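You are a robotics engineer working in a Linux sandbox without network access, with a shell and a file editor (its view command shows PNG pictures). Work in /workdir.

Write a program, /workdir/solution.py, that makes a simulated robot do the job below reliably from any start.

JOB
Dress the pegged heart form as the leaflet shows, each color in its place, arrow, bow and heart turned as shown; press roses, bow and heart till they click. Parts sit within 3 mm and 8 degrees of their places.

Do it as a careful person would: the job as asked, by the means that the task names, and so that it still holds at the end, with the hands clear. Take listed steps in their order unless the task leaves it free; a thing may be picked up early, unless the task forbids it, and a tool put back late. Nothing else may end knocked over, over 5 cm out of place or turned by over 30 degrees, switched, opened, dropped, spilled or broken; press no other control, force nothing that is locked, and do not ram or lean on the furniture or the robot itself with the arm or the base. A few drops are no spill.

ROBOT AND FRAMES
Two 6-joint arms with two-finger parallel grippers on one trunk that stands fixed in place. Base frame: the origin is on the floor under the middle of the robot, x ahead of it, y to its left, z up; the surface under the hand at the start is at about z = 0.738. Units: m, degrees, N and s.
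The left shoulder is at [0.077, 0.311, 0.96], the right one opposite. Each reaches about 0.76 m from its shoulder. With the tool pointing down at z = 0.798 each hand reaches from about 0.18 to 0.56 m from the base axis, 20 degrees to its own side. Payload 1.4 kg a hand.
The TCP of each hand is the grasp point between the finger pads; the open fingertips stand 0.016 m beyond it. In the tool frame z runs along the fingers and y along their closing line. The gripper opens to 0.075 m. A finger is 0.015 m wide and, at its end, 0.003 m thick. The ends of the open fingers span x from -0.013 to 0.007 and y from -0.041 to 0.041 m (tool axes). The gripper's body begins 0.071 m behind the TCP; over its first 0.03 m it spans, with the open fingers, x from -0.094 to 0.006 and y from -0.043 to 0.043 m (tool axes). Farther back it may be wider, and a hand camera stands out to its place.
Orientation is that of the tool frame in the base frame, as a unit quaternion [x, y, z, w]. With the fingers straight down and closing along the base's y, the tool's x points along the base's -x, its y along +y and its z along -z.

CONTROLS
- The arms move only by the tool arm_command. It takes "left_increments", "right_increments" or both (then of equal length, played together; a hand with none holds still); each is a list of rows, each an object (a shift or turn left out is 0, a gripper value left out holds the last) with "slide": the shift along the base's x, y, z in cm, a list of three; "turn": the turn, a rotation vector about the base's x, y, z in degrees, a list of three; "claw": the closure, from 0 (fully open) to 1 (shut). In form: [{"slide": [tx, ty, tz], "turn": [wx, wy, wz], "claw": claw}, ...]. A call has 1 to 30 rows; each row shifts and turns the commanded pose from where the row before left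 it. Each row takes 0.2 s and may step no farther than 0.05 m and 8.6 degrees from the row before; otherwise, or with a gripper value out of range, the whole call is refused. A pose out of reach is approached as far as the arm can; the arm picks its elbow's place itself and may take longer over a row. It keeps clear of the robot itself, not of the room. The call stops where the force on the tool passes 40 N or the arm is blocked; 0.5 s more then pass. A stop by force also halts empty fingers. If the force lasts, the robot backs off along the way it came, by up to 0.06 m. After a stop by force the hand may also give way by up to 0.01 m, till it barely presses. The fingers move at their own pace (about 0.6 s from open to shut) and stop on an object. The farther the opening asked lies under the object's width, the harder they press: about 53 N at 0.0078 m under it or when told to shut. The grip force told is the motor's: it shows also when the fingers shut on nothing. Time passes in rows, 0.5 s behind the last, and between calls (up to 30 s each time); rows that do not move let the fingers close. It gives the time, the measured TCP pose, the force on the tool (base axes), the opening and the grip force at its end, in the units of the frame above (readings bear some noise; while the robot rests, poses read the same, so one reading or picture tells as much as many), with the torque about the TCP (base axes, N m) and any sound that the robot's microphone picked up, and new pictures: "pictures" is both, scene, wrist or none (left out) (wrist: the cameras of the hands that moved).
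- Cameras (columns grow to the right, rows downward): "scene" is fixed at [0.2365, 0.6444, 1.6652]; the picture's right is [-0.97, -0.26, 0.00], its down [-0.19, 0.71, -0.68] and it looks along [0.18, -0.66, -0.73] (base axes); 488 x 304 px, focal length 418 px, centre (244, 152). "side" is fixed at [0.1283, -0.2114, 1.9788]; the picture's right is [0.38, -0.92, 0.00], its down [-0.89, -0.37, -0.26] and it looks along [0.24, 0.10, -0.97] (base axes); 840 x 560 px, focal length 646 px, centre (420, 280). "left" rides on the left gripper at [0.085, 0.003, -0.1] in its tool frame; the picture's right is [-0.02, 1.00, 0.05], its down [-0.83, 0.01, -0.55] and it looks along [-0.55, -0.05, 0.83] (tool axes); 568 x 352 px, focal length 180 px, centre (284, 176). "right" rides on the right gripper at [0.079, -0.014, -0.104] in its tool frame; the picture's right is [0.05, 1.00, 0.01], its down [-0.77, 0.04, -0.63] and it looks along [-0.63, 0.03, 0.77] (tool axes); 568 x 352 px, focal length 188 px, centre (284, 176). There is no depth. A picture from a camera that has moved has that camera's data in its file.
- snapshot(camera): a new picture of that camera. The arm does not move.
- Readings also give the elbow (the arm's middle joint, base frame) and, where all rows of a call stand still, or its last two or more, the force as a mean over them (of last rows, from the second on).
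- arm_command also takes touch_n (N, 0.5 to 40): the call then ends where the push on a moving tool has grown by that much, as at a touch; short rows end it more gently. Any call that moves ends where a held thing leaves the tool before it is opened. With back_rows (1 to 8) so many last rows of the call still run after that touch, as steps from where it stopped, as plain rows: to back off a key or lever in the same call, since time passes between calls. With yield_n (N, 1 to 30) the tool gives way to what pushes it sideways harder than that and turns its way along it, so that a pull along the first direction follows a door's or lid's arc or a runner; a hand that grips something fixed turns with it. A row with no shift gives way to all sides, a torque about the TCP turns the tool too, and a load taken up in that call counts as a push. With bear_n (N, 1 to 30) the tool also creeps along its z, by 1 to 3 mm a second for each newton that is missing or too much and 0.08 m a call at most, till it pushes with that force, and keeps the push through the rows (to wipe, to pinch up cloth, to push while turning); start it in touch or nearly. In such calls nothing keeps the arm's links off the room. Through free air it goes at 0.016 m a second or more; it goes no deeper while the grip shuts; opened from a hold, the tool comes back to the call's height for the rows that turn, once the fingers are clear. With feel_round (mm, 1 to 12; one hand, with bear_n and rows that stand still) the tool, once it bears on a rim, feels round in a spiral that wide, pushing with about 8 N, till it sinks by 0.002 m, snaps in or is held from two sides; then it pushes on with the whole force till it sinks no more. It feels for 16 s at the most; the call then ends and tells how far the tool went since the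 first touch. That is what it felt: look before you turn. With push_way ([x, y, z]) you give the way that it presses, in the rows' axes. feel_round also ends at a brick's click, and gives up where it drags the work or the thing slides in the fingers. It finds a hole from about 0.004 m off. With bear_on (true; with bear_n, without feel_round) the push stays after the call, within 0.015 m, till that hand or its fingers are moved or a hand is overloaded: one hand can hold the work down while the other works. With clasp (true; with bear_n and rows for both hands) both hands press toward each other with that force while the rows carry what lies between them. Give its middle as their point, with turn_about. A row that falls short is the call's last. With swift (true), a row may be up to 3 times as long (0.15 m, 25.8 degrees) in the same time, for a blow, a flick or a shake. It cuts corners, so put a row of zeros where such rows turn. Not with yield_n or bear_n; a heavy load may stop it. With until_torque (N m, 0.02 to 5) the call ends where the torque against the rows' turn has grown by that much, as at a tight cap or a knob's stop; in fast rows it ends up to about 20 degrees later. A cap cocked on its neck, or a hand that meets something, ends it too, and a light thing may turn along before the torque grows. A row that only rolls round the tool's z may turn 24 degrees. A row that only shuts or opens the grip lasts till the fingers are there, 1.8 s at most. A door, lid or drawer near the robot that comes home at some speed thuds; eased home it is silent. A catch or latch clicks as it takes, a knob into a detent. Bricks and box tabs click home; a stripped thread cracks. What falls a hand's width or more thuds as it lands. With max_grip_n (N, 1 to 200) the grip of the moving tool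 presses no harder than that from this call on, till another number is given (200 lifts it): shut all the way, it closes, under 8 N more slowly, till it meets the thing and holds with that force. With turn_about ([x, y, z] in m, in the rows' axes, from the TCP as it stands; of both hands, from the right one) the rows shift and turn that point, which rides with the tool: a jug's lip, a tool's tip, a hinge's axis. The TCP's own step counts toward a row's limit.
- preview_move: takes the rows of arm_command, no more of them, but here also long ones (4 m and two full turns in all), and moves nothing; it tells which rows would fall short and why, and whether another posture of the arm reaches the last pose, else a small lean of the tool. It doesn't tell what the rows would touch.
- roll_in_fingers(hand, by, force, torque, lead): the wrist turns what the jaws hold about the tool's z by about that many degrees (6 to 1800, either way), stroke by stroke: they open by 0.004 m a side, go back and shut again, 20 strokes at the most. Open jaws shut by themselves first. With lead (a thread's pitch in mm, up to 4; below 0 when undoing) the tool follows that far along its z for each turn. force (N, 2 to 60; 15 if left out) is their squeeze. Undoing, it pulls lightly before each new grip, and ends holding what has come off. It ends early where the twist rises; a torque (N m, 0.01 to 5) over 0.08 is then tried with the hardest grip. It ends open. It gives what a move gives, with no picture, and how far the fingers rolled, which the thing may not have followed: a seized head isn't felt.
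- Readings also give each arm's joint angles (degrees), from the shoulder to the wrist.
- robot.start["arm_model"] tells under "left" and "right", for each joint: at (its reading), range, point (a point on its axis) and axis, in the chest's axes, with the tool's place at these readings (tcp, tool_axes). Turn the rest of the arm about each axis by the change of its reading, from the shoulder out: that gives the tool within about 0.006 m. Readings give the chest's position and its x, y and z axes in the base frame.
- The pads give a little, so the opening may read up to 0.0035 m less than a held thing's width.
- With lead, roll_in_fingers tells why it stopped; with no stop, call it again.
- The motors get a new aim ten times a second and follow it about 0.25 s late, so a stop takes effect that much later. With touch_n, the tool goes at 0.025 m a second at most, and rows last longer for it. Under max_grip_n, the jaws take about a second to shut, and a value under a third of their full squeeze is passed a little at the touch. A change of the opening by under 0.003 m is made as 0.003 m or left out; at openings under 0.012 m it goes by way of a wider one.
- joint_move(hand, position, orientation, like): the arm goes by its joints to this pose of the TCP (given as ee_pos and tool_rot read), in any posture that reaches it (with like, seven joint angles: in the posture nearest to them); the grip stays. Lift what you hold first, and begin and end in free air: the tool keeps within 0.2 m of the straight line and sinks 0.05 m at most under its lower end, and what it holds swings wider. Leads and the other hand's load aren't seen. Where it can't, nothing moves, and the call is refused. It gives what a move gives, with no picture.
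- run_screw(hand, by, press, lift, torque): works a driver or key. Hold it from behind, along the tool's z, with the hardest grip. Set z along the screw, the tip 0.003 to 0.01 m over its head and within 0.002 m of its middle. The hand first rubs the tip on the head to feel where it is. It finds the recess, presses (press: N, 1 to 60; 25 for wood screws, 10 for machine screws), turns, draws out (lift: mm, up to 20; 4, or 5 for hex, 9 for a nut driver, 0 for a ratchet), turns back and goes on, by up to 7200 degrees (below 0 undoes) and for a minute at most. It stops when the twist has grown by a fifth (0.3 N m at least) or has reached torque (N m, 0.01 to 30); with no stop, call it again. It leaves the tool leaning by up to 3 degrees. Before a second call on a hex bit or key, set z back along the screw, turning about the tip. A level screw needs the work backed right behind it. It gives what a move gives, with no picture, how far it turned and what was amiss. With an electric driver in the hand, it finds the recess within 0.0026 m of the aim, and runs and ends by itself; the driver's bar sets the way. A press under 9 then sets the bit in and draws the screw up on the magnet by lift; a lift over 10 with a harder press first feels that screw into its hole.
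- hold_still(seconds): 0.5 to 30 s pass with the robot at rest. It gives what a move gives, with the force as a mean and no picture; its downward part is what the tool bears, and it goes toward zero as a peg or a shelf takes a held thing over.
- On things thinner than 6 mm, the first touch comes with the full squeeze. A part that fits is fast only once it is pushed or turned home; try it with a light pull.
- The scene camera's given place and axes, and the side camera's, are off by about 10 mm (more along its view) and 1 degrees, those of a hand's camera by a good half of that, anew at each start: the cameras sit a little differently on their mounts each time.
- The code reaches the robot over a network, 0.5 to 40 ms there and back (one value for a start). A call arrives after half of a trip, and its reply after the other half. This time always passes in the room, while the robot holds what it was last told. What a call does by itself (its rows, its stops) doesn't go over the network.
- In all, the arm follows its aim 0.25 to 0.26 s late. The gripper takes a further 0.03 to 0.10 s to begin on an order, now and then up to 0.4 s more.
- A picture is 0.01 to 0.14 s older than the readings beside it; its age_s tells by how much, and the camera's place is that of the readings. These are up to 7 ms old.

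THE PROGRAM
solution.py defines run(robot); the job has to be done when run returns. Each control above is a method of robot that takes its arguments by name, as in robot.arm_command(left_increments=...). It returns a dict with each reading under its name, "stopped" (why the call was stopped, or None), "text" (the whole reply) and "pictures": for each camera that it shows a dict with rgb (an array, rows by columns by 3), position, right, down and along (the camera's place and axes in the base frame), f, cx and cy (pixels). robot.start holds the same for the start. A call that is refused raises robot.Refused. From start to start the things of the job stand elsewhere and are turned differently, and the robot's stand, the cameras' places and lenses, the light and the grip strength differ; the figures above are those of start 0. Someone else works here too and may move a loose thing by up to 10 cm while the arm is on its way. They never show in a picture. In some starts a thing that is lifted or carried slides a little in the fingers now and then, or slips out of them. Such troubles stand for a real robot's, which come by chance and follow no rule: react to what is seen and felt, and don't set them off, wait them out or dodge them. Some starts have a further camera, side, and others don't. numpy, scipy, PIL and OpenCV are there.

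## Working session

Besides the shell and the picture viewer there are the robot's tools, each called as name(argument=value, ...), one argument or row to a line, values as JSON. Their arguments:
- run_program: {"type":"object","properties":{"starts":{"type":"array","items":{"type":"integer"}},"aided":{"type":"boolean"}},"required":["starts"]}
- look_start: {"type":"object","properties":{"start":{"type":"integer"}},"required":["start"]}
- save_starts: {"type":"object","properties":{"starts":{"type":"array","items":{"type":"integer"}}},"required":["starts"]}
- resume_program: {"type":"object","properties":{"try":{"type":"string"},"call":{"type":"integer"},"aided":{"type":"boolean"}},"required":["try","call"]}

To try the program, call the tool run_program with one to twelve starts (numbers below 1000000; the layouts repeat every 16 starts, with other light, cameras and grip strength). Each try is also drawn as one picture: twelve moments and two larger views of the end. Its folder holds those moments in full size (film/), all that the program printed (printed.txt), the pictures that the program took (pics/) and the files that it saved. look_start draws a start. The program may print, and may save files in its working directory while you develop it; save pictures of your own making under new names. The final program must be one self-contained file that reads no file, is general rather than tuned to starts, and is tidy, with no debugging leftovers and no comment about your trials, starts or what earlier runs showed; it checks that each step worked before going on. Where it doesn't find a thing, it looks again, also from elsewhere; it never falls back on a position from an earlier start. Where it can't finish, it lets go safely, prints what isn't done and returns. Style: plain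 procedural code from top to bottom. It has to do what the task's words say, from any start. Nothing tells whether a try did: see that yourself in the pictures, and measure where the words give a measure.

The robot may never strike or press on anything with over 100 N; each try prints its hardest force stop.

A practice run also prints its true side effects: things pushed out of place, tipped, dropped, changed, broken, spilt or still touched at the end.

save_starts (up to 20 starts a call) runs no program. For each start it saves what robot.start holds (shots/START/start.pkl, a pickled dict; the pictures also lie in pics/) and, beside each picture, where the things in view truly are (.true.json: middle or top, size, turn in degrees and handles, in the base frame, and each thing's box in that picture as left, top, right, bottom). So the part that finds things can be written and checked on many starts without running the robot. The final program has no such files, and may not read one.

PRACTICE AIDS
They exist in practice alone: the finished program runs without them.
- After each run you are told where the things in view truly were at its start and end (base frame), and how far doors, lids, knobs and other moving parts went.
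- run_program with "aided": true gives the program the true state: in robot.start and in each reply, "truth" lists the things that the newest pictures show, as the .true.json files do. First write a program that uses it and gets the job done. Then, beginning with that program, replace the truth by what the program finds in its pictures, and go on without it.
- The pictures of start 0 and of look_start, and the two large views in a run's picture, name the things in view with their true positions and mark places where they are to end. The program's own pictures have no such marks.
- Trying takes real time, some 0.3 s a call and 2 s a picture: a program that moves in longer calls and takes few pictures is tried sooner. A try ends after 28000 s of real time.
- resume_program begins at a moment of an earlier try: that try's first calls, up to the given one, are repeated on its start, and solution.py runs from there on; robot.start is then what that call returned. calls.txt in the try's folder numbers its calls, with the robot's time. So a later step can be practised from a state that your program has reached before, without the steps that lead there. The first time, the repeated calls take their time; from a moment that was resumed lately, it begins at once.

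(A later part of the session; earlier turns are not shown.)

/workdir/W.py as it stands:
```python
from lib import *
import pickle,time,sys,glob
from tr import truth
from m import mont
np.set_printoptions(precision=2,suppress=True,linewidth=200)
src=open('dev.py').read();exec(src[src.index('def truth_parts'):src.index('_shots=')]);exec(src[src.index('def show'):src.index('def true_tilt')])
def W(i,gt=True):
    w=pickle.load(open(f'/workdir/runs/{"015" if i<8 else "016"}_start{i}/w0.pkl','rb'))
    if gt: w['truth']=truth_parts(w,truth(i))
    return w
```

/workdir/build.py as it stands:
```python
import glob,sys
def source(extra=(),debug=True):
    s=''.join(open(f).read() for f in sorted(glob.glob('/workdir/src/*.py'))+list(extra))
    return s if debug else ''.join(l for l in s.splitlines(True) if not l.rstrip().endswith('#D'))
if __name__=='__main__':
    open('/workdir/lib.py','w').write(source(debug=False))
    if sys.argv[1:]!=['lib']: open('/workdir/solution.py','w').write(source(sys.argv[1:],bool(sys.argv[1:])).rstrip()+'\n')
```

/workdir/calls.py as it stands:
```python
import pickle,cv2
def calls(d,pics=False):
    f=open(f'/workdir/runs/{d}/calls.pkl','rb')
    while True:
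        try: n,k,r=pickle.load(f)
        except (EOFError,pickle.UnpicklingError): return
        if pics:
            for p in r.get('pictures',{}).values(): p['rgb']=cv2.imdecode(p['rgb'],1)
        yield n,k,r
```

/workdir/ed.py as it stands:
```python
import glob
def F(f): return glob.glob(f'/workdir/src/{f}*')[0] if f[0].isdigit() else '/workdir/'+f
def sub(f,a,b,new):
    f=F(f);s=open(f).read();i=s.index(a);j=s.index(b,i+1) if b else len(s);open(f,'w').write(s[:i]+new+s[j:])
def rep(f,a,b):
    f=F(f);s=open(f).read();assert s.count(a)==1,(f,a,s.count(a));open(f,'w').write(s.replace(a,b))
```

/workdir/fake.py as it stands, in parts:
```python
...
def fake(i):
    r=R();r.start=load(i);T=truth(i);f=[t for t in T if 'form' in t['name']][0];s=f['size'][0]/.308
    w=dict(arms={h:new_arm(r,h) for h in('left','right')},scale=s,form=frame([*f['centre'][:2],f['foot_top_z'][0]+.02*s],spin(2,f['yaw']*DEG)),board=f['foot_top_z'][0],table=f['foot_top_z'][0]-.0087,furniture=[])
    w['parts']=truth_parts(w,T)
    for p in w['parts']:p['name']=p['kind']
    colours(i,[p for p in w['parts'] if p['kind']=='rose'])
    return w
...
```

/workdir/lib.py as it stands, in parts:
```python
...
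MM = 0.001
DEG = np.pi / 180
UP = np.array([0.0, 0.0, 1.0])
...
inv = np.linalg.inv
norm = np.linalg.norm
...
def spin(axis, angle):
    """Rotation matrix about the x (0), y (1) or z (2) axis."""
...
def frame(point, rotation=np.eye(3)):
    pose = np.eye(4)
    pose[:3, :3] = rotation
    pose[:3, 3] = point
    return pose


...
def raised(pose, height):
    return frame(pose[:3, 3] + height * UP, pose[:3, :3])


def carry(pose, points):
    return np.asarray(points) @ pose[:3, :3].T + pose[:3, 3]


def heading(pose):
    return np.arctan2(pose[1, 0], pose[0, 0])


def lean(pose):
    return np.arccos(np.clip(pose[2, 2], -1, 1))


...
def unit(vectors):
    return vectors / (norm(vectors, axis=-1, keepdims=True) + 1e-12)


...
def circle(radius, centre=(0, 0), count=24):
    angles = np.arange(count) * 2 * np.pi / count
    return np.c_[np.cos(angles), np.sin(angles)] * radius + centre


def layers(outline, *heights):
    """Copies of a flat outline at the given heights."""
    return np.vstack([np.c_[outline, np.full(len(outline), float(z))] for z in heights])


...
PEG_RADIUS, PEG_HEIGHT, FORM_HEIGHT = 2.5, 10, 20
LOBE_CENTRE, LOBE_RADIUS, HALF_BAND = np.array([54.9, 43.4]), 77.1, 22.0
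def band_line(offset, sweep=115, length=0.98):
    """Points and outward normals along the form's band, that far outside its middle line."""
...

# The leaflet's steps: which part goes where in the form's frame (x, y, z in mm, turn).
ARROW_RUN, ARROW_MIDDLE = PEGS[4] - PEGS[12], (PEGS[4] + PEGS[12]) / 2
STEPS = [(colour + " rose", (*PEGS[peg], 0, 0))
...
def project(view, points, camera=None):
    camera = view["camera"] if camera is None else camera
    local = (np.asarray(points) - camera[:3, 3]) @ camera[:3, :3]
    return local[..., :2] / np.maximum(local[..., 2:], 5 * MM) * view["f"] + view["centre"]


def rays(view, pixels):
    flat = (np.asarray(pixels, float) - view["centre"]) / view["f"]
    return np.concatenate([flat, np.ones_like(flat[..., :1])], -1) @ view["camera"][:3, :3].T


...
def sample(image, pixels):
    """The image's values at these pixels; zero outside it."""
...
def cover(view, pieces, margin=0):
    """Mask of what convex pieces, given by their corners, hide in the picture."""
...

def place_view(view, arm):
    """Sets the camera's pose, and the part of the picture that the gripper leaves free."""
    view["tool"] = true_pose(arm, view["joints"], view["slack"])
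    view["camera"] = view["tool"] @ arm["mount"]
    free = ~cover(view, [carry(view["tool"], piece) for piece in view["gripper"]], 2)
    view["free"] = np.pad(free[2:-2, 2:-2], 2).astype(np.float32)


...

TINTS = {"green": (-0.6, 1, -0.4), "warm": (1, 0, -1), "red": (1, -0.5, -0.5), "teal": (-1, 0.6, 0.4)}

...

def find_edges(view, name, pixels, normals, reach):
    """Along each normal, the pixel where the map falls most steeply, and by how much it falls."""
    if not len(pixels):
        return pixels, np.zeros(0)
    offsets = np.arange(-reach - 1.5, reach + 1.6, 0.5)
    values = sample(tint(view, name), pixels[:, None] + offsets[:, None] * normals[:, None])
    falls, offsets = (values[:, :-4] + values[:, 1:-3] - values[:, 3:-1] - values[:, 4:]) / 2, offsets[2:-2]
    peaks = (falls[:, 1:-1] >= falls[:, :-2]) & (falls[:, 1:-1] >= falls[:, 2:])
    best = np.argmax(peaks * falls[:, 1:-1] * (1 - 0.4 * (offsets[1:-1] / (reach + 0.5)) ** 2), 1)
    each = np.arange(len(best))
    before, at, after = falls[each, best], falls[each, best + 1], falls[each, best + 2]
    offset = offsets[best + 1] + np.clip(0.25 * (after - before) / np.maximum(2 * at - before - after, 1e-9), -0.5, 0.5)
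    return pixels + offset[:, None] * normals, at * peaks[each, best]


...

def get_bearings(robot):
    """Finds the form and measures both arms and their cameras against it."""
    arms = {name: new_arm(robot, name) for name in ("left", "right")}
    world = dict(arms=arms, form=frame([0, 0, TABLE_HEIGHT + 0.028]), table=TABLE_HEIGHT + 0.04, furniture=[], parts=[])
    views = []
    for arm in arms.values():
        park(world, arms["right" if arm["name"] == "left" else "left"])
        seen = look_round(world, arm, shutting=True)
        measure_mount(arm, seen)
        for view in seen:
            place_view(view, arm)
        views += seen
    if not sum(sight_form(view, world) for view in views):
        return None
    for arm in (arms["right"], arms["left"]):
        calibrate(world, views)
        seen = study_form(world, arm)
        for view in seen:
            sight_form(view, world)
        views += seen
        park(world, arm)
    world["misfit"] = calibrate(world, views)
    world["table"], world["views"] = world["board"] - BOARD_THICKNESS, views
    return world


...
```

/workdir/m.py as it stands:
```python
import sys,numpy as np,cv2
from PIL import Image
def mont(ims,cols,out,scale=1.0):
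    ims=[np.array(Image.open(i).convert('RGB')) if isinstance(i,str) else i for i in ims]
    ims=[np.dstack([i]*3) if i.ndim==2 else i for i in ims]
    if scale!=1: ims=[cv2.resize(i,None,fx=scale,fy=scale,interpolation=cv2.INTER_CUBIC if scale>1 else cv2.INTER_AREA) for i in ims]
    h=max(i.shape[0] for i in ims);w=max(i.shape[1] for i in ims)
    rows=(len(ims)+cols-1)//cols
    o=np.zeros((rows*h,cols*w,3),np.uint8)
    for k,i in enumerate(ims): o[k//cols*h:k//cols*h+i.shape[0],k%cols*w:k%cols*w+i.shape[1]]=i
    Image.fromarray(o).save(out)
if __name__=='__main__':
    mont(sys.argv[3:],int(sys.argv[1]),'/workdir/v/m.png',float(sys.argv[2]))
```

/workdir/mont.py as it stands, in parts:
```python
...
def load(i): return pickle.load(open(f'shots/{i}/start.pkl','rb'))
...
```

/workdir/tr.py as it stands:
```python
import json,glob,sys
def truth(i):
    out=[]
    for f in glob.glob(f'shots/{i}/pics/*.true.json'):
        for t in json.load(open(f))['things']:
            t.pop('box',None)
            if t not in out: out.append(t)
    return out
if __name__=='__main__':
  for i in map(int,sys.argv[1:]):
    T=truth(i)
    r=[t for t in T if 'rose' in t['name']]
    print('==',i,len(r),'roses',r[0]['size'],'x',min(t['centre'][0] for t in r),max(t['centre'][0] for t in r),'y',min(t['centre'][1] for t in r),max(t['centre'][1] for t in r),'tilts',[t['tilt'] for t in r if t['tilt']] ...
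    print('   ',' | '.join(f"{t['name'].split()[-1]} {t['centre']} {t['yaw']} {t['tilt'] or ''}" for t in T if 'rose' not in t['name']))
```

View /workdir/v/m.png

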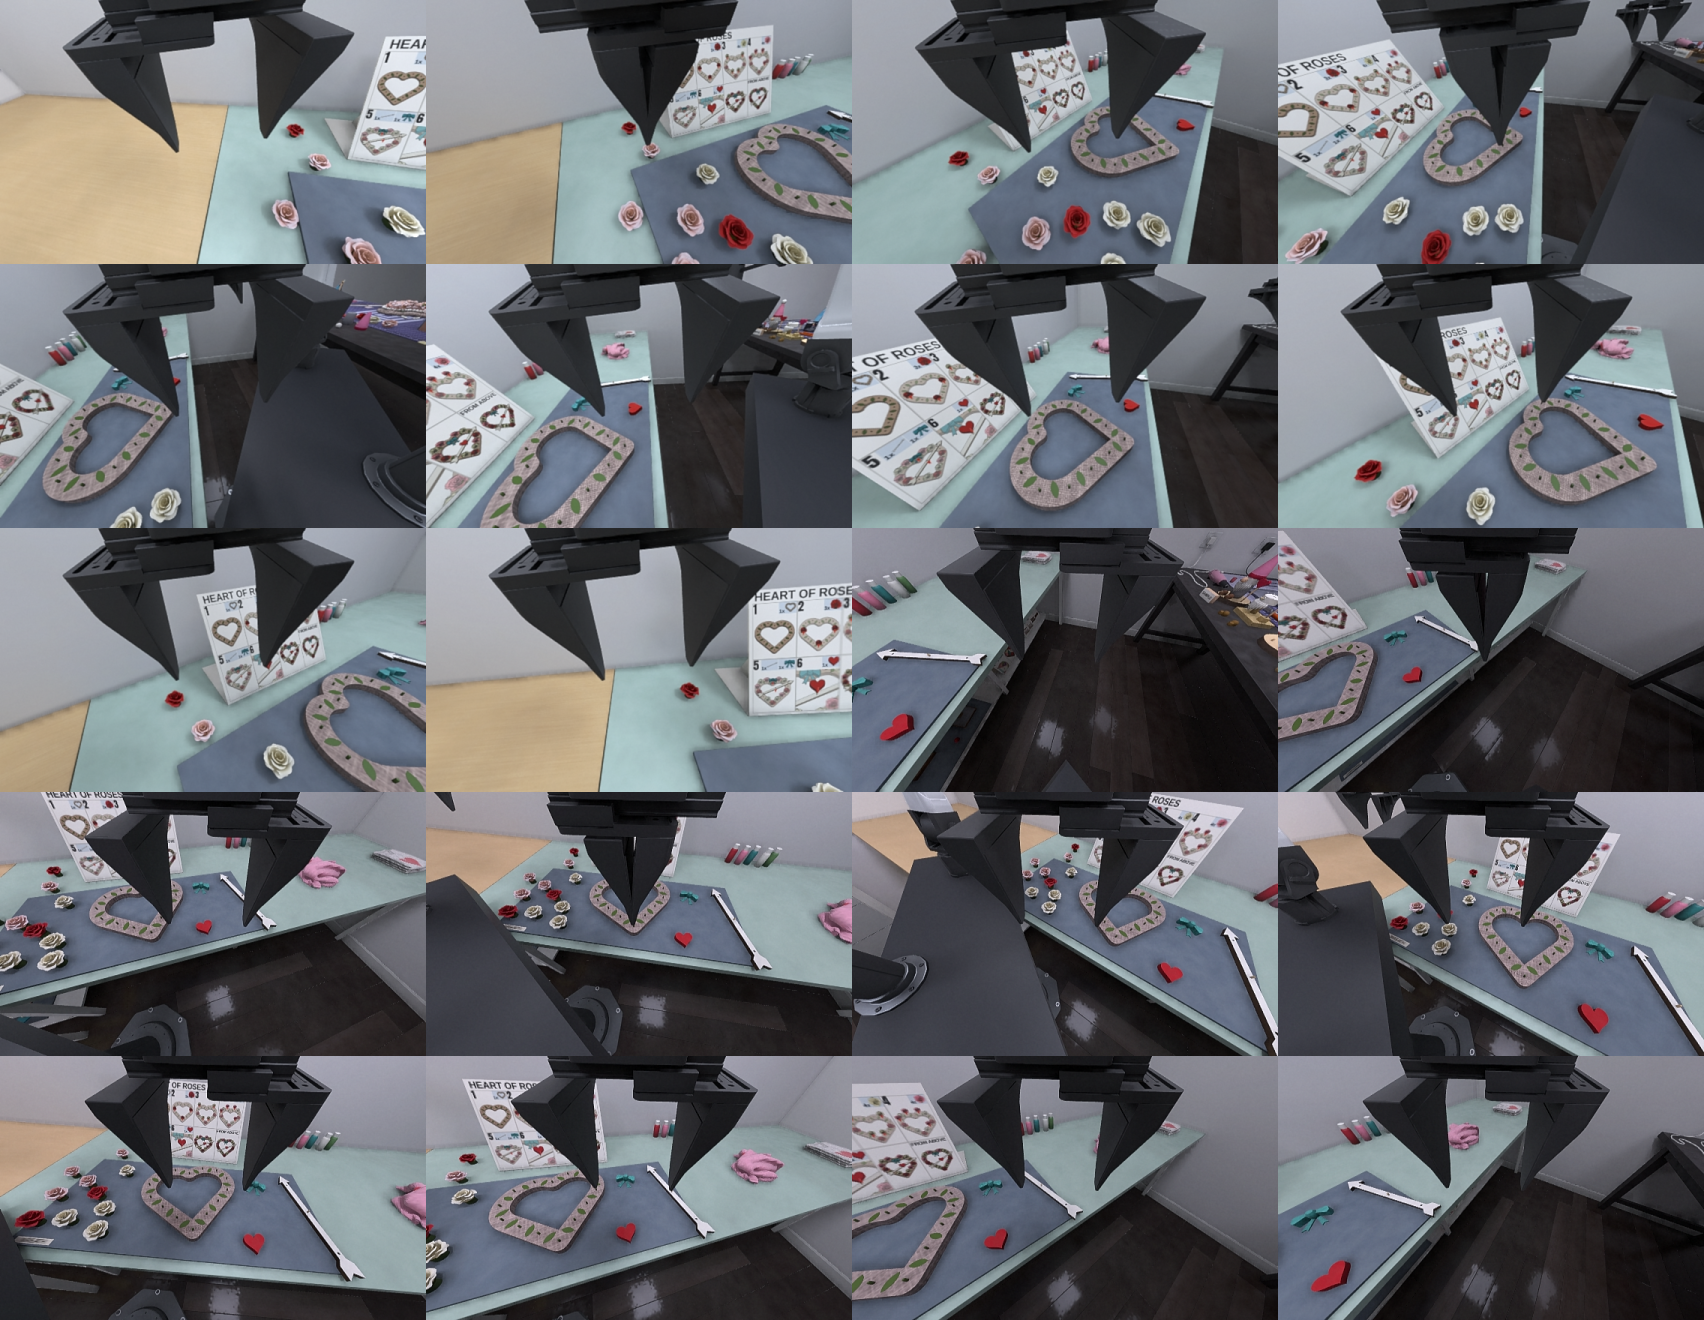

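```bash
cd /workdir && cat > q2.py <<'E'
from W import *
import fake
D=[]
for i in range(16):
    w=W(i);s=w['scale']*MM
    F=fake.fake(i)['parts']
    for p,q in zip(w['truth'],F): p['name']=q['name']
    for v in w['views']:
        def get(name,P):
            P=np.asarray(P);u=project(v,P);ok=(sample(v['free'],u[:,None])[:,0]>.9)&(norm(P-v['camera'][:3,3],axis=1)<.5)
            if ok.mean()>.8: D.append((i,v['hand'],id(v),name,sample(v['rgb'].astype(np.float32),u[ok][:,None])[:,0]))
        get('board',carry(w['form'],layers(np.vstack([circle(r,(0,10)) for r in(10,20,30)]),-20)*s))
        get('form',carry(w['form'],layers(np.vstack([band_line(o)[0] for o in(-16,16)]),0)*s))
        for p in w['truth']:
            if p['kind']=='rose':
                if lean(p['pose'])<1: get(p['name'],carry(p['pose'],layers(np.vstack([circle(r) for r in(3,6,9,12)]),28)*s))
                if p['pose'][2,3]<w['board']-.005:
                    d=unit(p['pose'][:3,3]-w['form'][:3,3])*[1,1,0];get('table',layers(circle(.004),0)+p['pose'][:3,3]+np.cross(d,UP)*0+d*.07)
            if p['kind']=='heart': get('heart',carry(p['pose'],layers(circle(6),12)*s))
            if p['kind']=='bow': get('bow',carry(p['pose'],layers(circle(5),15)*s))
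            if p['kind']=='arrow' and lean(p['pose'])<.02: get('arrow',carry(p['pose'],layers(circle(4,(-142,0)),11.7)*s))
pickle.dump(D,open('col.pkl','wb'))
E
python3 q2.py; cat > q3.py <<'E'
from W import *
D=pickle.load(open('col.pkl','rb'))
names=['board','form','table','red rose','pink rose','cream rose','heart','bow','arrow']
print(names)
for i in range(0,16):
  for h in('left','right'):
    m={n:np.median(np.vstack(x),0) for n in names if (x:=[d[4] for d in D if d[0]==i and d[1]==h and d[3]==n])}
    b=m['board'];bs=[np.median(d[4][:,1]) for d in D if d[0]==i and d[1]==h and d[3]=='board']
    f=lambda c:'%4.0f%4.0f%4.0f'%(100*np.log(c[0]/c[1]),100*np.log(c[2]/c[1]),100*np.log(c.mean()))
    print(f'{i:2d}{h[0]}',f(b/100),'%3.0f-%3.0f'%(min(bs),max(bs)),'|'.join(f((m[n]+5)/(b+5)) if n in m else ' '*12 for n in names[1:]))
E
python3 q3.py
```

```text
['board', 'form', 'table', 'red rose', 'pink rose', 'cream rose', 'heart', 'bow', 'arrow']
 0l  -13   6  18 107-131   20 -13  17|  -1 -14  27| 182   6 -85|  40 -17   7|  17 -33  11| 139  -0 -35| -58 -13 -60|  12 -12  30
 0r  -16   8  21 109-136   18 -13  18|  -1 -14  20| 152 -15-101|  39 -21 -13|  15 -34  -8| 121 -13 -17| -49 -10 -42|   9 -12  61
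 1l   -4  16   4  80-107   21 -15  12|  -0 -16  38| 199   9-106|  46 -16  -5|  21 -38  -9| 148  11 -22| -68  -5 -52|            
 1r   -9  16   8  94-114   20 -14  14|            | 198  25 -99|  33 -13   9|  17 -31   0| 138   8 -15| -58  -6 -30|  11 -12  51
 2l    2   7  24 118-140   19 -13  11|  -3 -13  23| 196  56-108|  43 -10 -19|  17 -25  -6| 139   9 -45| -61 -15 -61|            
 2r   -2   3  26 106-146   22 -13  11|            | 188  61 -97|  41  -6 -11|  18 -23  -9| 140  19 -23| -63 -18 -40|   9  -9  51
 3l   -5  11  39 125-152   21 -13  13|  -1 -11  27| 208  43-115|  40 -20  -5|  27 -39 -17| 128  -1 -55| -59  -9 -47|            
 3r  -11   5  15  97-147   22 -10  15|   0 -11  51| 196  61 -90|  37 -12  -1|  21 -26  -5| 128  21  -5| -55 -13 -29|            
 4l  -10   9   3  93-124   21 -13  21|  -4 -15  19| 206  26 -90|  41 -15   8|  18 -32   6| 141  -2 -39|            |            
 4r   -8   7   3  82-121   23 -10  25|  -3 -14  21| 194  30 -94|  51 -12 -11|  22 -35  -4| 138  18 -11| -50 -14 -17|  10 -11  70
 5l   -2   6  40 135-160   16 -10  27|  -2 -11  44| 156  13 -91|  34 -13   5|  13 -25  16| 116  10 -15| -55 -13 -44|            
 5r   -6   6  40 125-174   17 -10  26|            | 150   4 -81|  27 -12  14|  11 -19  20| 123   5 -18| -56 -12 -32|            
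 6l  -13  -1  -8  89-104   19 -14  15|  -5 -13  42| 207  42-103|  45 -15  -4|  18 -33   2| 135  22  -9| -63 -11 -41|            
 6r  -11   5  28 106-151   18 -12  12|  -3 -12  37| 166  41 -76|  39  -8 -15|  15 -22  -5| 128  28 -12| -54 -11 -41|   8 -10  56
 7l  -11   4  29 125-150   22 -11  27|  -3 -12  20| 217  76 -94|  44  -8   1|  19 -27   5|            | -61 -16 -35|  11  -8  60
 7r  -10   9  23 106-147   19 -14  24|            | 170  22 -77|  37 -13  -0|  14 -24  11| 131   1 -18| -58 -11 -22|   9  -9  58
 8l  -12  17  12  99-127   20 -15  24|  -2 -16  42| 175 -10 -98|  41 -22   7|  16 -36   4| 136 -19 -17| -60  -8 -30|            
 8r  -10  18  13  86-118   21 -13  22|            | 173  15 -94|  47 -13 -29|  17 -28   1| 143   7 -18| -65 -12 -47|  12 -12  63
 9l   -7   8  -7  79-101   20 -15  15|   1 -11  27| 209  24-101|  53 -19  -7|  21 -36   5| 132  -4 -19| -70 -15 -53|            
 9r   -3   8  20 107-132   17 -14  16|   1 -11   9| 167  17 -90|  36 -14   2|  14 -25   9| 109 -12 -26| -53 -11 -41|            
10l   -8   9  21 110-138   19 -12  13|  -1 -14   3| 168  -7-110|  41 -19 -22|  16 -29  -6| 121 -11 -37| -48  -9 -46|            
10r   -9   8  36 117-160   22 -11  15|  -2 -15  13| 192  21-103|  42 -13 -11|  17 -26  -1| 131   3 -25| -56 -12 -37|   9  -8  49
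11l   -7  11  13 100-128   18 -12  25|  -3 -12  31| 189  22-102|  45 -16  -5|  18 -34   5| 137  29  -7| -57 -10 -35|            
11r   -5   1  20 115-141   19 -12  24|  -3 -12  24| 171  18 -78|  37 -11   0|  15 -24   4| 139  27 -14| -57 -10 -30|            
12l  -16  10  17 110-138   20 -14  15|  -1 -17  31| 154  33 -63|  40  -9   7|  18 -27  14|            | -58  -7 -70|  10  -9  56
12r   -5  13  22  98-138   17 -15  16|  -2 -16  29| 121  -1 -75|  38 -17 -11|  16 -33  -7| 135  11 -28| -50  -3 -43|   8 -10  64
13l   -5   3   4  90-123   17 -14  28|            | 182   5 -76|  40 -18  16|  14 -30  30|   9  -7 -37| -61  -5 -33|            
13r  -12  -4  30 120-167   18 -13  19|            | 164  -5 -92|  35 -17   1|  14 -28   7| 120   6 -13| -54  -5 -43|   6  -8  56
14l   -7   7  12 106-127   19 -14  23|  -1 -16  40| 189  49 -81|  41 -12   9|  16 -27  20|            | -59 -13 -46|  10 -11  39
14r   -6   5  14  90-134   19 -12  19|            | 183  56 -87|  40  -7  -5|  17 -22   4| 130  37  -9| -53 -14 -34|   9 -10  60
15l   -7  19  23 113-136   18 -14  19|   1 -12  20| 195  17-106|  47 -19  -7|  18 -37  -2| 132  -6 -16| -65  -5 -49|            
15r   -2  18  16  96-126   18 -13  16|            | 169  28 -79|  37 -13   1|  15 -29  -3| 128  -0 -20| -58  -7 -41|            
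```

```bash
cd /workdir && cat > q4.py <<'E'
from W import *
D=pickle.load(open('col.pkl','rb'))
B={(i,h):np.median(np.vstack([d[4] for d in D if d[0]==i and d[1]==h and d[3]=='board']),0) for i in range(16) for h in('left','right')}
ims=[]
for ax in(0,1):
  for n in ['board','table','form','pink rose','cream rose','arrow']:
    x=np.vstack([d[4]/B[d[0],d[1]]+.04 for d in D if d[3]==n]);L=np.log(x);a=L[:,0]-L[:,1];b=L[:,2]-L[:,1];l=np.log(x.mean(1))
    H=np.histogram2d(-b if ax==0 else -l/2,a,bins=100,range=[[-.3,.7] if ax==0 else [-.5,.5],[-.2,.8]])[0];H=np.sqrt(H/H.max());im=cv2.resize(cv2.applyColorMap(np.uint8(H*255),cv2.COLORMAP_INFERNO)[...,::-1],(300,300),interpolation=0)
    for k in range(0,300,30): im[k,::4]=160;im[::4,k]=160
    im[90 if ax==0 else 150,:]=200;im[:,60]=200;im[:,0]=(0,255,0)
    cv2.putText(im,n,(100,20),0,.6,(255,255,255));ims.append(im)
mont(ims,6,'v/m.png')
E
python3 q4.py
```

```text
(no output)
```

View /workdir/v/m.png

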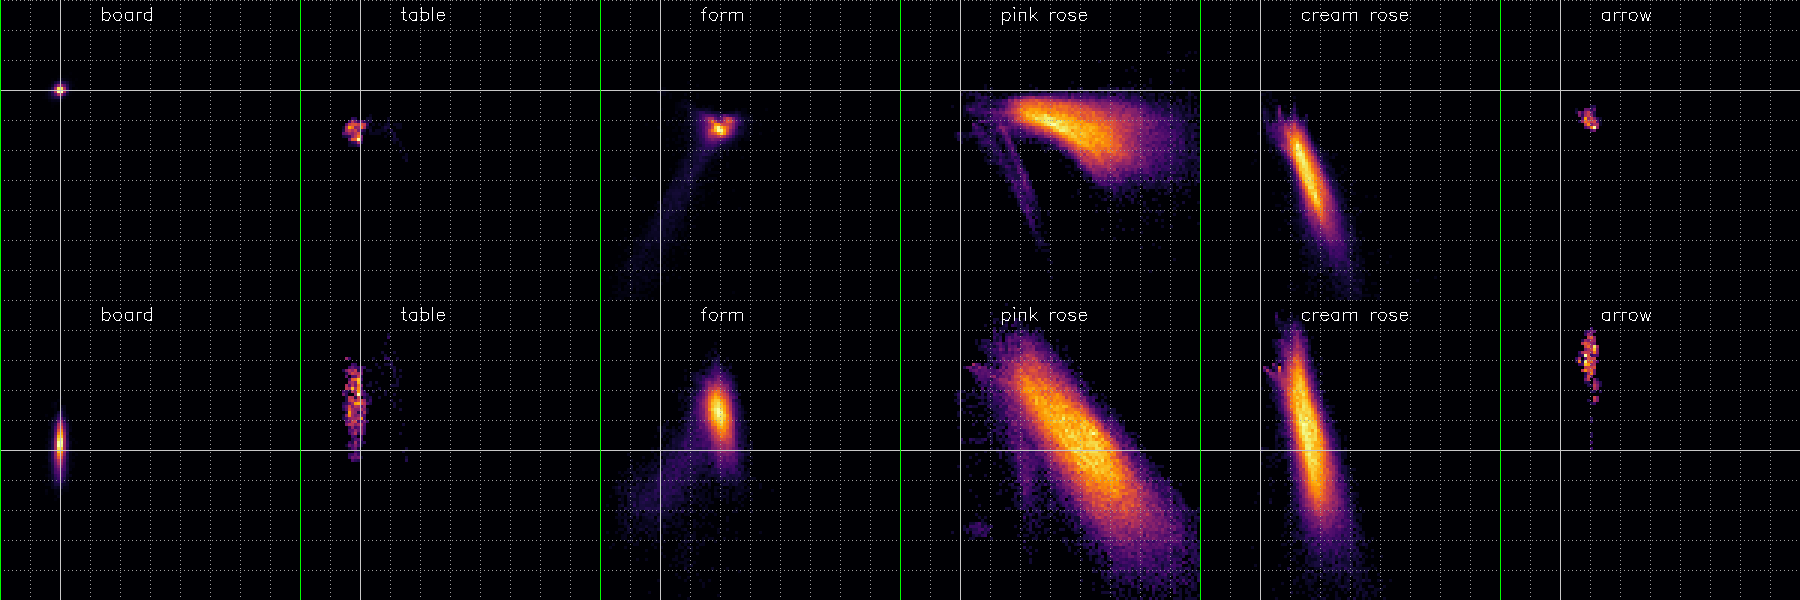

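```bash
cd /workdir && python3 - <<'E'
from ed import *
rep('30','''def find_edges(''','''def ramp(values, start, end):
    return np.clip((values - start) / (end - start), 0, 1)


def material(view, name):
    """Map of how surely each pixel shows a material, by its colour beside the board's."""
    if "materials" not in view["maps"]:
        rgb = cv2.GaussianBlur(view["rgb"] * view["balance"] / BOARD_COLOUR, (0, 0), 0.6) + 0.05
        redness, blueness, light = np.log([rgb[..., 0] / rgb[..., 1], rgb[..., 2] / rgb[..., 1], rgb.mean(2)])
        red = ramp(redness, 0.6, 1.0)
        warm = ramp(redness - 0.15 * blueness, 0.04, 0.1) * ramp(light, -1.1, -0.8) * (1 - red)
        pink = warm * ramp(redness + 0.6 * blueness, 0.04, 0.12)
        ground = ramp(abs(redness + 0.02), 0.1, 0.06) * ramp(abs(blueness + 0.07), 0.2, 0.13) * ramp(light, -0.7, -0.4)
        view["maps"]["materials"] = {
            "red": red, "pink": pink, "cream": warm - pink, "white": (warm - pink) * ramp(light, 0, 0.25),
            "teal": ramp(redness, -0.15, -0.35) * ramp(blueness, -0.45, -0.3),
            "socket": ramp(redness + blueness, -0.15, -0.35) * ramp(light, -0.5, -0.9),
            "ground": ground, "board": ground * ramp(blueness, -0.09, -0.04)}
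    return view["maps"]["materials"][name]


def find_edges(''')
rep('30','''TINTS = {''','''BOARD_COLOUR = np.float32([110, 119, 129])
TINTS = {''')
rep('45','''def get_bearings(''','''def balance_colours(world, arm, views):
    """Sets a camera's colour balance by the board inside the form."""
    views = [view for view in views if view["hand"] == arm["name"]]
    spots = carry(world["form"], layers(circle(15, (0, 10)), -FORM_HEIGHT) * MM)[:, None]
    colours = np.vstack([sample(view["rgb"], project(view, spots))[sample(view["free"], project(view, spots)) > 0.9]
                         for view in views])
    arm["balance"] = BOARD_COLOUR / np.float32(np.percentile(colours, range(25, 76), 0).mean(0))
    for view in views:
        view.update(balance=arm["balance"], maps={})


def get_bearings(''')
E
python3 build.py lib; cat >> W.py <<'E'
def WB(i):
    w=W(i)
    for a in w['arms'].values(): balance_colours(w,a,w['views'])
    return w
COL=dict(red=(255,0,0),pink=(255,120,255),cream=(255,255,0),white=(0,0,255),teal=(0,255,255),socket=(0,255,0),ground=(70,90,70),board=(-30,-50,50))
def classes(v): return np.uint8(np.clip(sum(material(v,k)[...,None]*c for k,c in COL.items()),0,255))
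E
cat > q5.py <<'E'
from W import *
from calls import *
ims=[]
for i,ks in((13,(3,13)),(5,(2,12))):
    w=WB(i)
    for k in ks: v=w['views'][k];ims+=[v['rgb'][::-1,::-1],classes(v)[::-1,::-1]]
w=WB(0)
for i,(n,k,r) in enumerate(calls('014_start0',True)):
    for h,p in r.get('pictures',{}).items():
        if i in(12,41) and h in('left','right'): v=dict(rgb=p['rgb'],maps={},balance=w['arms'][h]['balance']);ims+=[v['rgb'][::-1,::-1],classes(v)[::-1,::-1]]
mont([i[80:].copy() for i in ims],4,'v/m.png',.85)
E
python3 q5.py
```

```text
(no output)
```

View /workdir/v/m.png

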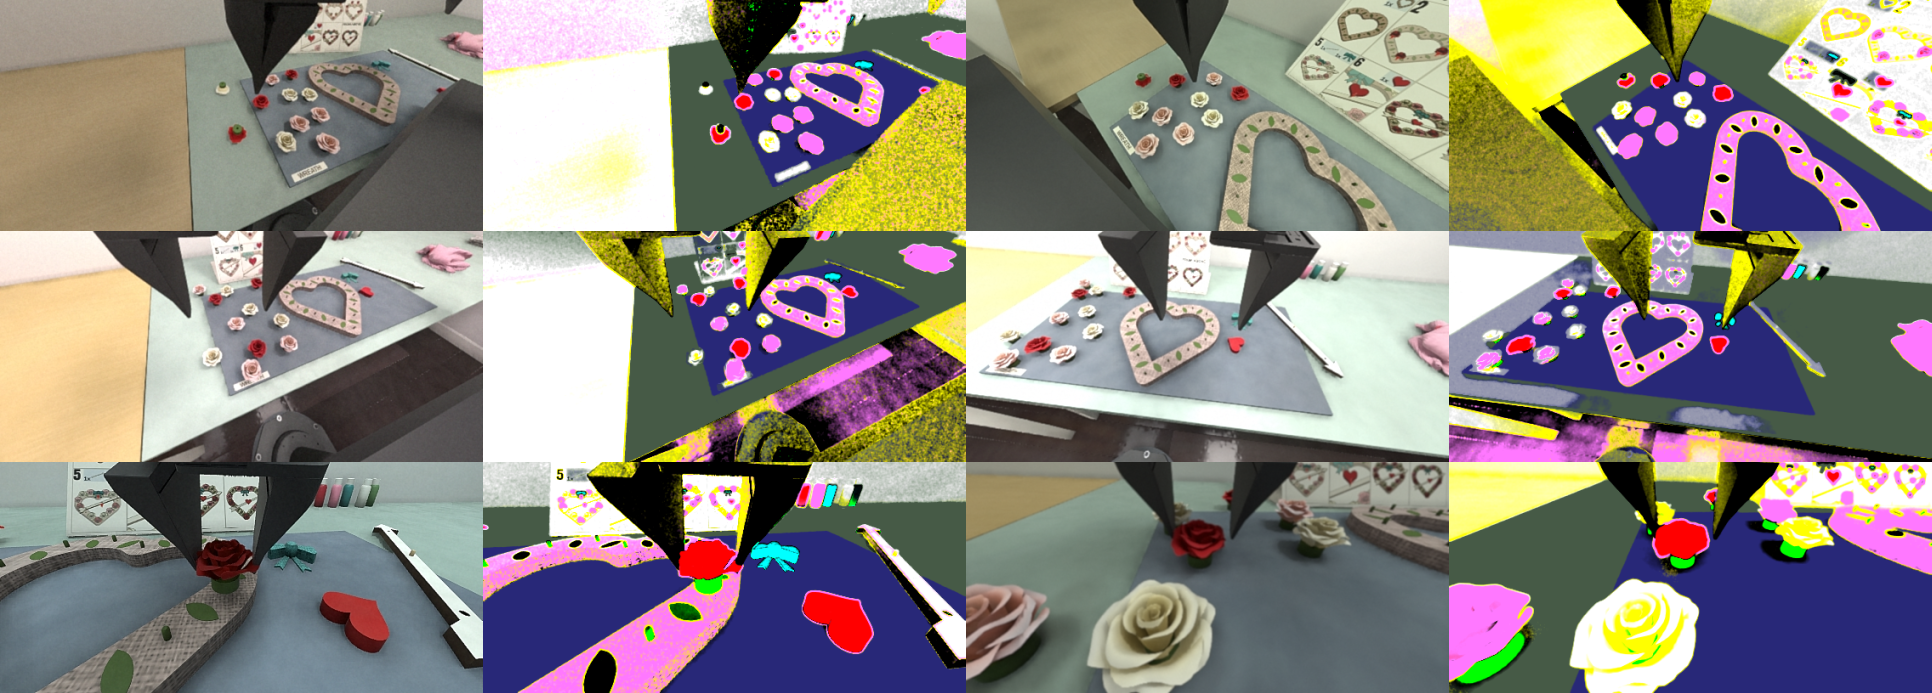

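```bash
cd /workdir && python3 tr.py 22 24 | grep == | cut -c1-50; python3 - <<'E'
from ed import *
sub('30','''        red = ramp(redness, 0.6, 1.0)''','''    return view["maps"]["materials"]''','''        red, glare = ramp(redness, 0.6, 1.0), ramp(np.float32(view["rgb"].min(2)), 228, 244)
        warm = ramp(redness - 0.15 * blueness, 0.04, 0.1) * ramp(light, -1.1, -0.8) * (1 - red)
        cream = np.maximum(warm * ramp(redness + 0.6 * blueness, 0.11, 0.05), glare)
        teal = ramp(redness, -0.15, -0.35) * ramp(blueness - redness, -0.05, 0.1)
        ground = ramp(abs(redness + 0.02), 0.1, 0.06) * ramp(abs(blueness + 0.07), 0.2, 0.13) * ramp(light, -0.7, -0.4)
        view["maps"]["materials"] = {
            "red": red, "pink": warm * ramp(redness + 0.6 * blueness, 0.1, 0.18), "cream": cream, "teal": teal,
            "white": cream * ramp(light, 0, 0.25) * ramp(blueness, -0.3, -0.2),
            "socket": ramp(redness + 0.4 * blueness, -0.1, -0.2) * ramp(light, 0.1, -0.2) * (1 - teal),
            "ground": ground * (1 - glare), "board": ground * ramp(blueness, -0.09, -0.04) * ramp(light, 0.4, 0.3)}
''')
E
python3 build.py lib; cat > q6.py <<'E'
from W import *
CELL, CORNER, CELLS = 2.5 * MM, np.array([-0.05, -1.05]), (420, 760)
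def top_view(views, names, height):
    total, weights = np.zeros((len(names), *CELLS[::-1]), np.float32), np.zeros(CELLS[::-1], np.float32)
    for view in views:
        rows, columns = view["free"].shape
        lens = np.array([[view["f"], 0, view["centre"][0]], [0, view["f"], view["centre"][1]], [0, 0, 1]])
        warp = lens @ inv(view["camera"])[:3] @ [[CELL, 0, CORNER[0]], [0, CELL, CORNER[1]], [0, 0, height], [0, 0, 1]]
        steep = -unit(rays(view, np.dstack(np.meshgrid(np.linspace(0,columns,36), np.linspace(0,rows,22)))))[..., 2]
        weight = cv2.resize(np.float32((steep - 0.3).clip(0) ** 2 / (view["camera"][2, 3] - height)), (columns, rows)) * view["free"]
        f=lambda image:cv2.warpPerspective(image, warp, CELLS, flags=cv2.INTER_LINEAR | cv2.WARP_INVERSE_MAP)
        weights += f(weight)
        total += [f(weight * material(view, name)) for name in names]
    return total / (weights + 0.01), weights
ims=[]
for i in (0,5,6,8,10,13):
    w=WB(i);t=time.time();M,Wt=top_view(w['views'],list(COL),w['board']+.02);print(time.time()-t)
    im=np.uint8(np.clip(sum(m[...,None]*c for m,c in zip(M,COL.values())),0,255));ims.append(im.transpose(1,0,2)[::-1,::-1].copy())
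mont(ims,3,'v/m.png',.8)
E
python3 q6.py
```

```text
== 22 11 roses [0.048, 0.048, 0.041] x 0.252 0.62 
== 24 11 roses [0.045, 0.045, 0.039] x 0.191 0.586
1.6397342681884766
1.261704683303833
1.1012094020843506
0.9506840705871582
0.9390442371368408
0.9667692184448242
```

View /workdir/v/m.png

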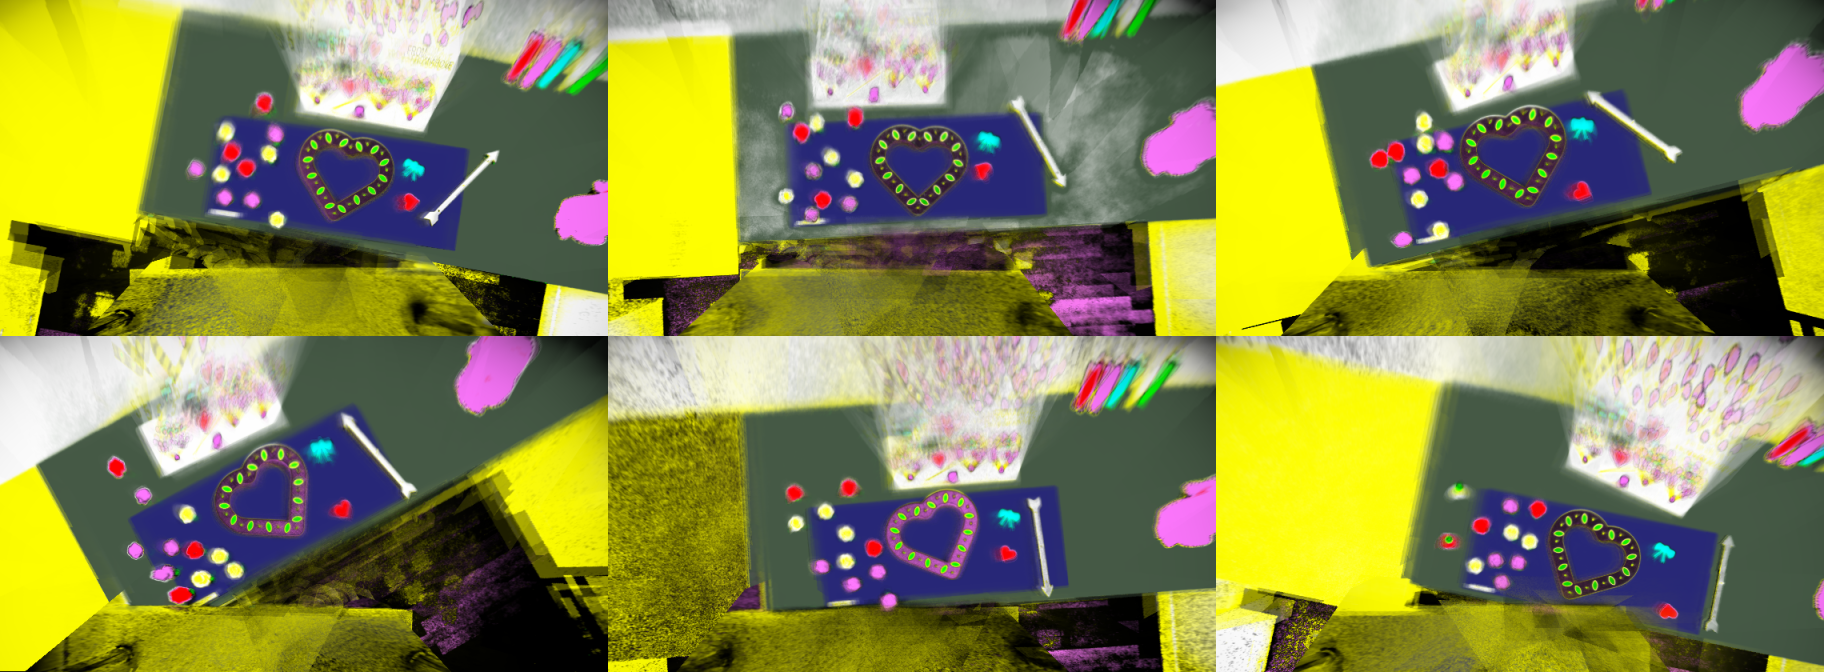

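```bash
cd /workdir && cat > src/55_find.py <<'E'


# ---------------------------------------------------------------- searching the table

CELL, CORNER, CELLS = 2.5 * MM, np.array([-0.05, -1.05]), (420, 760)


def top_view(views, names, height):
    """Maps of materials on a level plane, blended from all pictures; steep and near ones count most."""
    sums = np.zeros((len(names) + 1, *CELLS[::-1]), np.float32)
    for view in views:
        size = view["free"].shape[::-1]
        lens = np.array([[view["f"], 0, view["centre"][0]], [0, view["f"], view["centre"][1]], [0, 0, 1]])
        warp = lens @ inv(view["camera"])[:3] @ [[CELL, 0, CORNER[0]], [0, CELL, CORNER[1]], [0, 0, height], [0, 0, 1]]
        steep = -unit(rays(view, np.dstack(np.meshgrid(*np.linspace(0, size, 30).T))))[..., 2]
        weight = view["free"] * cv2.resize(np.float32((steep - 0.3).clip(0) ** 2 / (view["camera"][2, 3] - height)), size)
        sums += [cv2.warpPerspective(image, warp, CELLS, flags=cv2.INTER_LINEAR | cv2.WARP_INVERSE_MAP)
                 for image in [weight] + [weight * material(view, name) for name in names]]
    return sums[1:] / (sums[0] + 0.01)


def footprint(outlines, corner=CORNER, cells=CELLS, margin=0.0):
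    """Mask of convex outlines, seen from above."""
    mask = np.ones(cells[::-1], np.uint8)
    for outline in outlines:
        cv2.fillConvexPoly(mask, cv2.convexHull(np.int32(np.round((outline[:, :2] - corner) / CELL * 8))), 0, shift=3)
    return cv2.distanceTransform(mask, cv2.DIST_L2, 3) <= margin / CELL


def match_outline(image, outlines, yaws, gap, rim):
    """For each cell, how much more the image shows inside a shape than in a rim round it, and at which yaw."""
    half = int((norm(np.vstack(outlines)[:, :2], axis=1).max() + gap + rim) / CELL) + 1
    scores, turns = np.full(image.shape, -1.0, np.float32), np.zeros(image.shape)
    for yaw in yaws:
        inside, near, far = (footprint([outline @ spin(2, yaw).T for outline in outlines], -half * CELL,
                                       (2 * half + 1,) * 2, margin) for margin in (0, gap, gap + rim))
        score = cv2.filter2D(image, -1, np.float32(inside / inside.sum() - (far ^ near) / (far ^ near).sum()))
        turns[score > scores] = yaw
        scores = np.maximum(score, scores)
    return scores, turns


def peaks(scores, turns, count, apart):
    """The best matches that lie apart from each other: score and pose on the floor."""
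    for _ in range(count):
        _, score, _, cell = cv2.minMaxLoc(scores)
        yield score, frame([*(CORNER + np.array(cell) * CELL), 0], spin(2, turns[cell[::-1]]))
        cv2.circle(scores, cell, int(apart / CELL), -1, -1)


def map_room(world, views):
    """Finds the board's outline, the table top, and the leaflet, which leans back behind the form."""
    form = footprint([carry(world["form"], layers(band_line(HALF_BAND)[0], 0) * world["scale"] * MM)], margin=0.015)
    for name, outline in (("board", "board outline"), ("ground", "table outline")):
        image = top_view(views, [name], world["board" if name == "board" else "table"])[0]
        labels = cv2.connectedComponents(cv2.morphologyEx(np.uint8((image > 0.5) | form), cv2.MORPH_OPEN, np.ones((7, 7))))[1]
        world[outline] = cv2.convexHull(np.float32(np.argwhere(labels == np.median(labels[form]))[:, ::-1] * CELL + CORNER))[:, 0]
    world["board outline"] = cv2.boxPoints(cv2.minAreaRect(world["board outline"]))
    foot = layers(list(itertools.product((-LEAFLET_WIDTH / 2, LEAFLET_WIDTH / 2), (0, 0.03))), 0)
    around = layers(list(itertools.product((-0.3, 0.3), (0.1, 0.4))), 0)
    image, yaws = np.where(form, 0, 1 - image), heading(world["form"]) + np.arange(-40, 41, 2) * DEG
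    scores, turns = match_outline(image, [foot], yaws, 0, 0.02)
    world["leaflet"] = raised(next(peaks(scores * footprint([carry(world["form"], around)]), turns, 1, 0))[1], world["table"])
E
python3 - <<'E'
from ed import *
rep('15','''
# The leaflet's steps''','''LEAFLET_WIDTH, LEAFLET_HEIGHT, LEAFLET_LEAN = 0.39, 0.28, 15 * DEG

# The leaflet's steps''')
rep('30','''    free = ~cover(view, [carry(view["tool"], piece) for piece in view["gripper"]], 2)
''','''    free = ~cover(view, [carry(view["tool"], piece) for piece in view["gripper"]], 2)
    free &= ~cover(view, [piece + arm["chest"] for piece in PLATE], 4)
''')
rep('30','''def place_view(''','''PLATE = [np.array(list(itertools.product((0, 0.16), (y, y + 0.087), (-0.17, -0.09)))) for y in np.arange(-5, 5) * 0.087]


def place_view(''')
E
python3 build.py lib; cat >> W.py <<'E'
def WB(i):
    w=W(i)
    for a in w['arms'].values(): balance_colours(w,a,w['views'])
    for v in w['views']: place_view(v,w['arms'][v['hand']])
    return w
E
cat > q7.py <<'E'
from W import *
D=pickle.load(open('col.pkl','rb'))
print([np.median(d[4],0) for d in D if d[0]==5 and d[3]=='table'][::3])
ims=[]
for i in range(16):
    w=WB(i);t=time.time();map_room(w,w['views']);t=time.time()-t
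    if i==5:
        A=[p for p in w['truth'] if p['kind']=='arrow'][0]
        print([sample(v['rgb'],project(v,carry(A['pose'],[[-.14,0,.011]]))[:,None])[0,0] for v in w['views'][10:20]],w['arms']['left']['chest'])
    b=[t for t in truth(i) if 'board' in t['name']]
    # plane sweep
    X,Z=np.meshgrid(np.arange(-.25,.25,.002),np.arange(.32,-.01,-.002));best=[]
    def tex(off,ln):
        P=carry(w['leaflet']@frame([0,off,0],spin(0,-ln*DEG)),np.dstack([X,0*X,Z]));S=0;N=1e-3
        for v in w['views'][:20]:
            u=project(v,P);f=sample(v['free'],u);S=S+f*sample(v['rgb'][...,1].copy(),u);N=N+f
        return S/N
    if i in(0,6,8,10,5,13):
      _,off,ln=max((np.std((x:=tex(off,ln)[30:-10,40:-40])-cv2.blur(x,(9,9))),off,ln) for off in(-.02,-.01,0,.01,.02,.03) for ln in(9,12,15,18,21,24));print('   sweep',off,ln);ims.append(np.uint8(tex(off,ln)))
    print(i,np.array(sorted(cv2.minAreaRect(w['board outline'])[1]))*100,b and b[0]['size'],carry(inv(w['form']),w['leaflet'][:3,3])*100,round(heading(w['leaflet'])/DEG),round(t,1))
mont(ims,3,'v/m.png',2)
E
python3 q7.py
```

```text
[array([241.82, 252.89, 240.77], dtype=float32), array([215.3 , 225.5 , 215.73], dtype=float32), array([232.05, 241.57, 228.68], dtype=float32)]
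   sweep 0 24
0 [33.71 79.56] [0.791, 0.336, 0.008] [ 2.73 21.32 -2.8 ] -100 1.4
1 [33.25 79.75] [0.807, 0.333, 0.009] [-4.74 24.14 -2.98] -86 1.3
2 [34.73 80.15] [0.796, 0.348, 0.009] [ 7.42 21.79 -2.87] -97 1.2
3 [34.49 79.99] [0.795, 0.341, 0.009] [13.98 19.65 -2.89] -105 1.1
4 [35.15 71.74] [0.764, 0.353, 0.009] [-0.16 20.7  -2.75] -105 1.2
[array([254, 255, 255], dtype=uint8), array([255, 255, 255], dtype=uint8), array([46, 44, 43], dtype=uint8), array([228, 232, 232], dtype=uint8), array([0, 0, 0], dtype=uint8), array([0, 0, 0], dtype=uint8), array([255, 254, 254], dtype=uint8), array([254, 254, 254], dtype=uint8), array([254, 255, 255], dtype=uint8), array([255, 254, 254], dtype=uint8)] [0.0001, 0.0001, 0.96]
   sweep 0 24
5 [34.03 80.49] [] [-11.98  23.51  -2.82] -88 1.2
   sweep 0 24
6 [36.3  76.78] [0.762, 0.354, 0.009] [ 4.95 23.78 -3.  ] -71 1.2
7 [34. 76.] [0.784, 0.334, 0.009] [ 3.96 24.53 -2.9 ] -93 1.2
   sweep 0 24
8 [35.89 81.08] [0.812, 0.357, 0.009] [ 0.19 24.38 -2.91] -64 1.2
9 [35.93 76.16] [0.757, 0.36, 0.009] [-4.73 24.12 -2.84] -103 1.3
   sweep 0.01 24
10 [35.44 79.31] [0.79, 0.335, 0.009] [13.27 15.14 -2.79] -85 1.2
11 [34.36 79.24] [0.786, 0.344, 0.009] [-0.84 22.06 -2.87] -81 1.1
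12 [34.08 75.97] [0.761, 0.341, 0.008] [ 6.   22.22 -2.78] -98 1.2
   sweep 0.01 24
13 [33.88 77.42] [0.765, 0.338, 0.009] [-3.16 26.84 -2.79] -116 1.1
14 [34.99 81.33] [0.807, 0.352, 0.009] [ 5.93 20.66 -2.8 ] -92 1.2
15 [34.4  77.71] [0.774, 0.338, 0.009] [ 6.07 23.19 -2.87] -83 1.2
```

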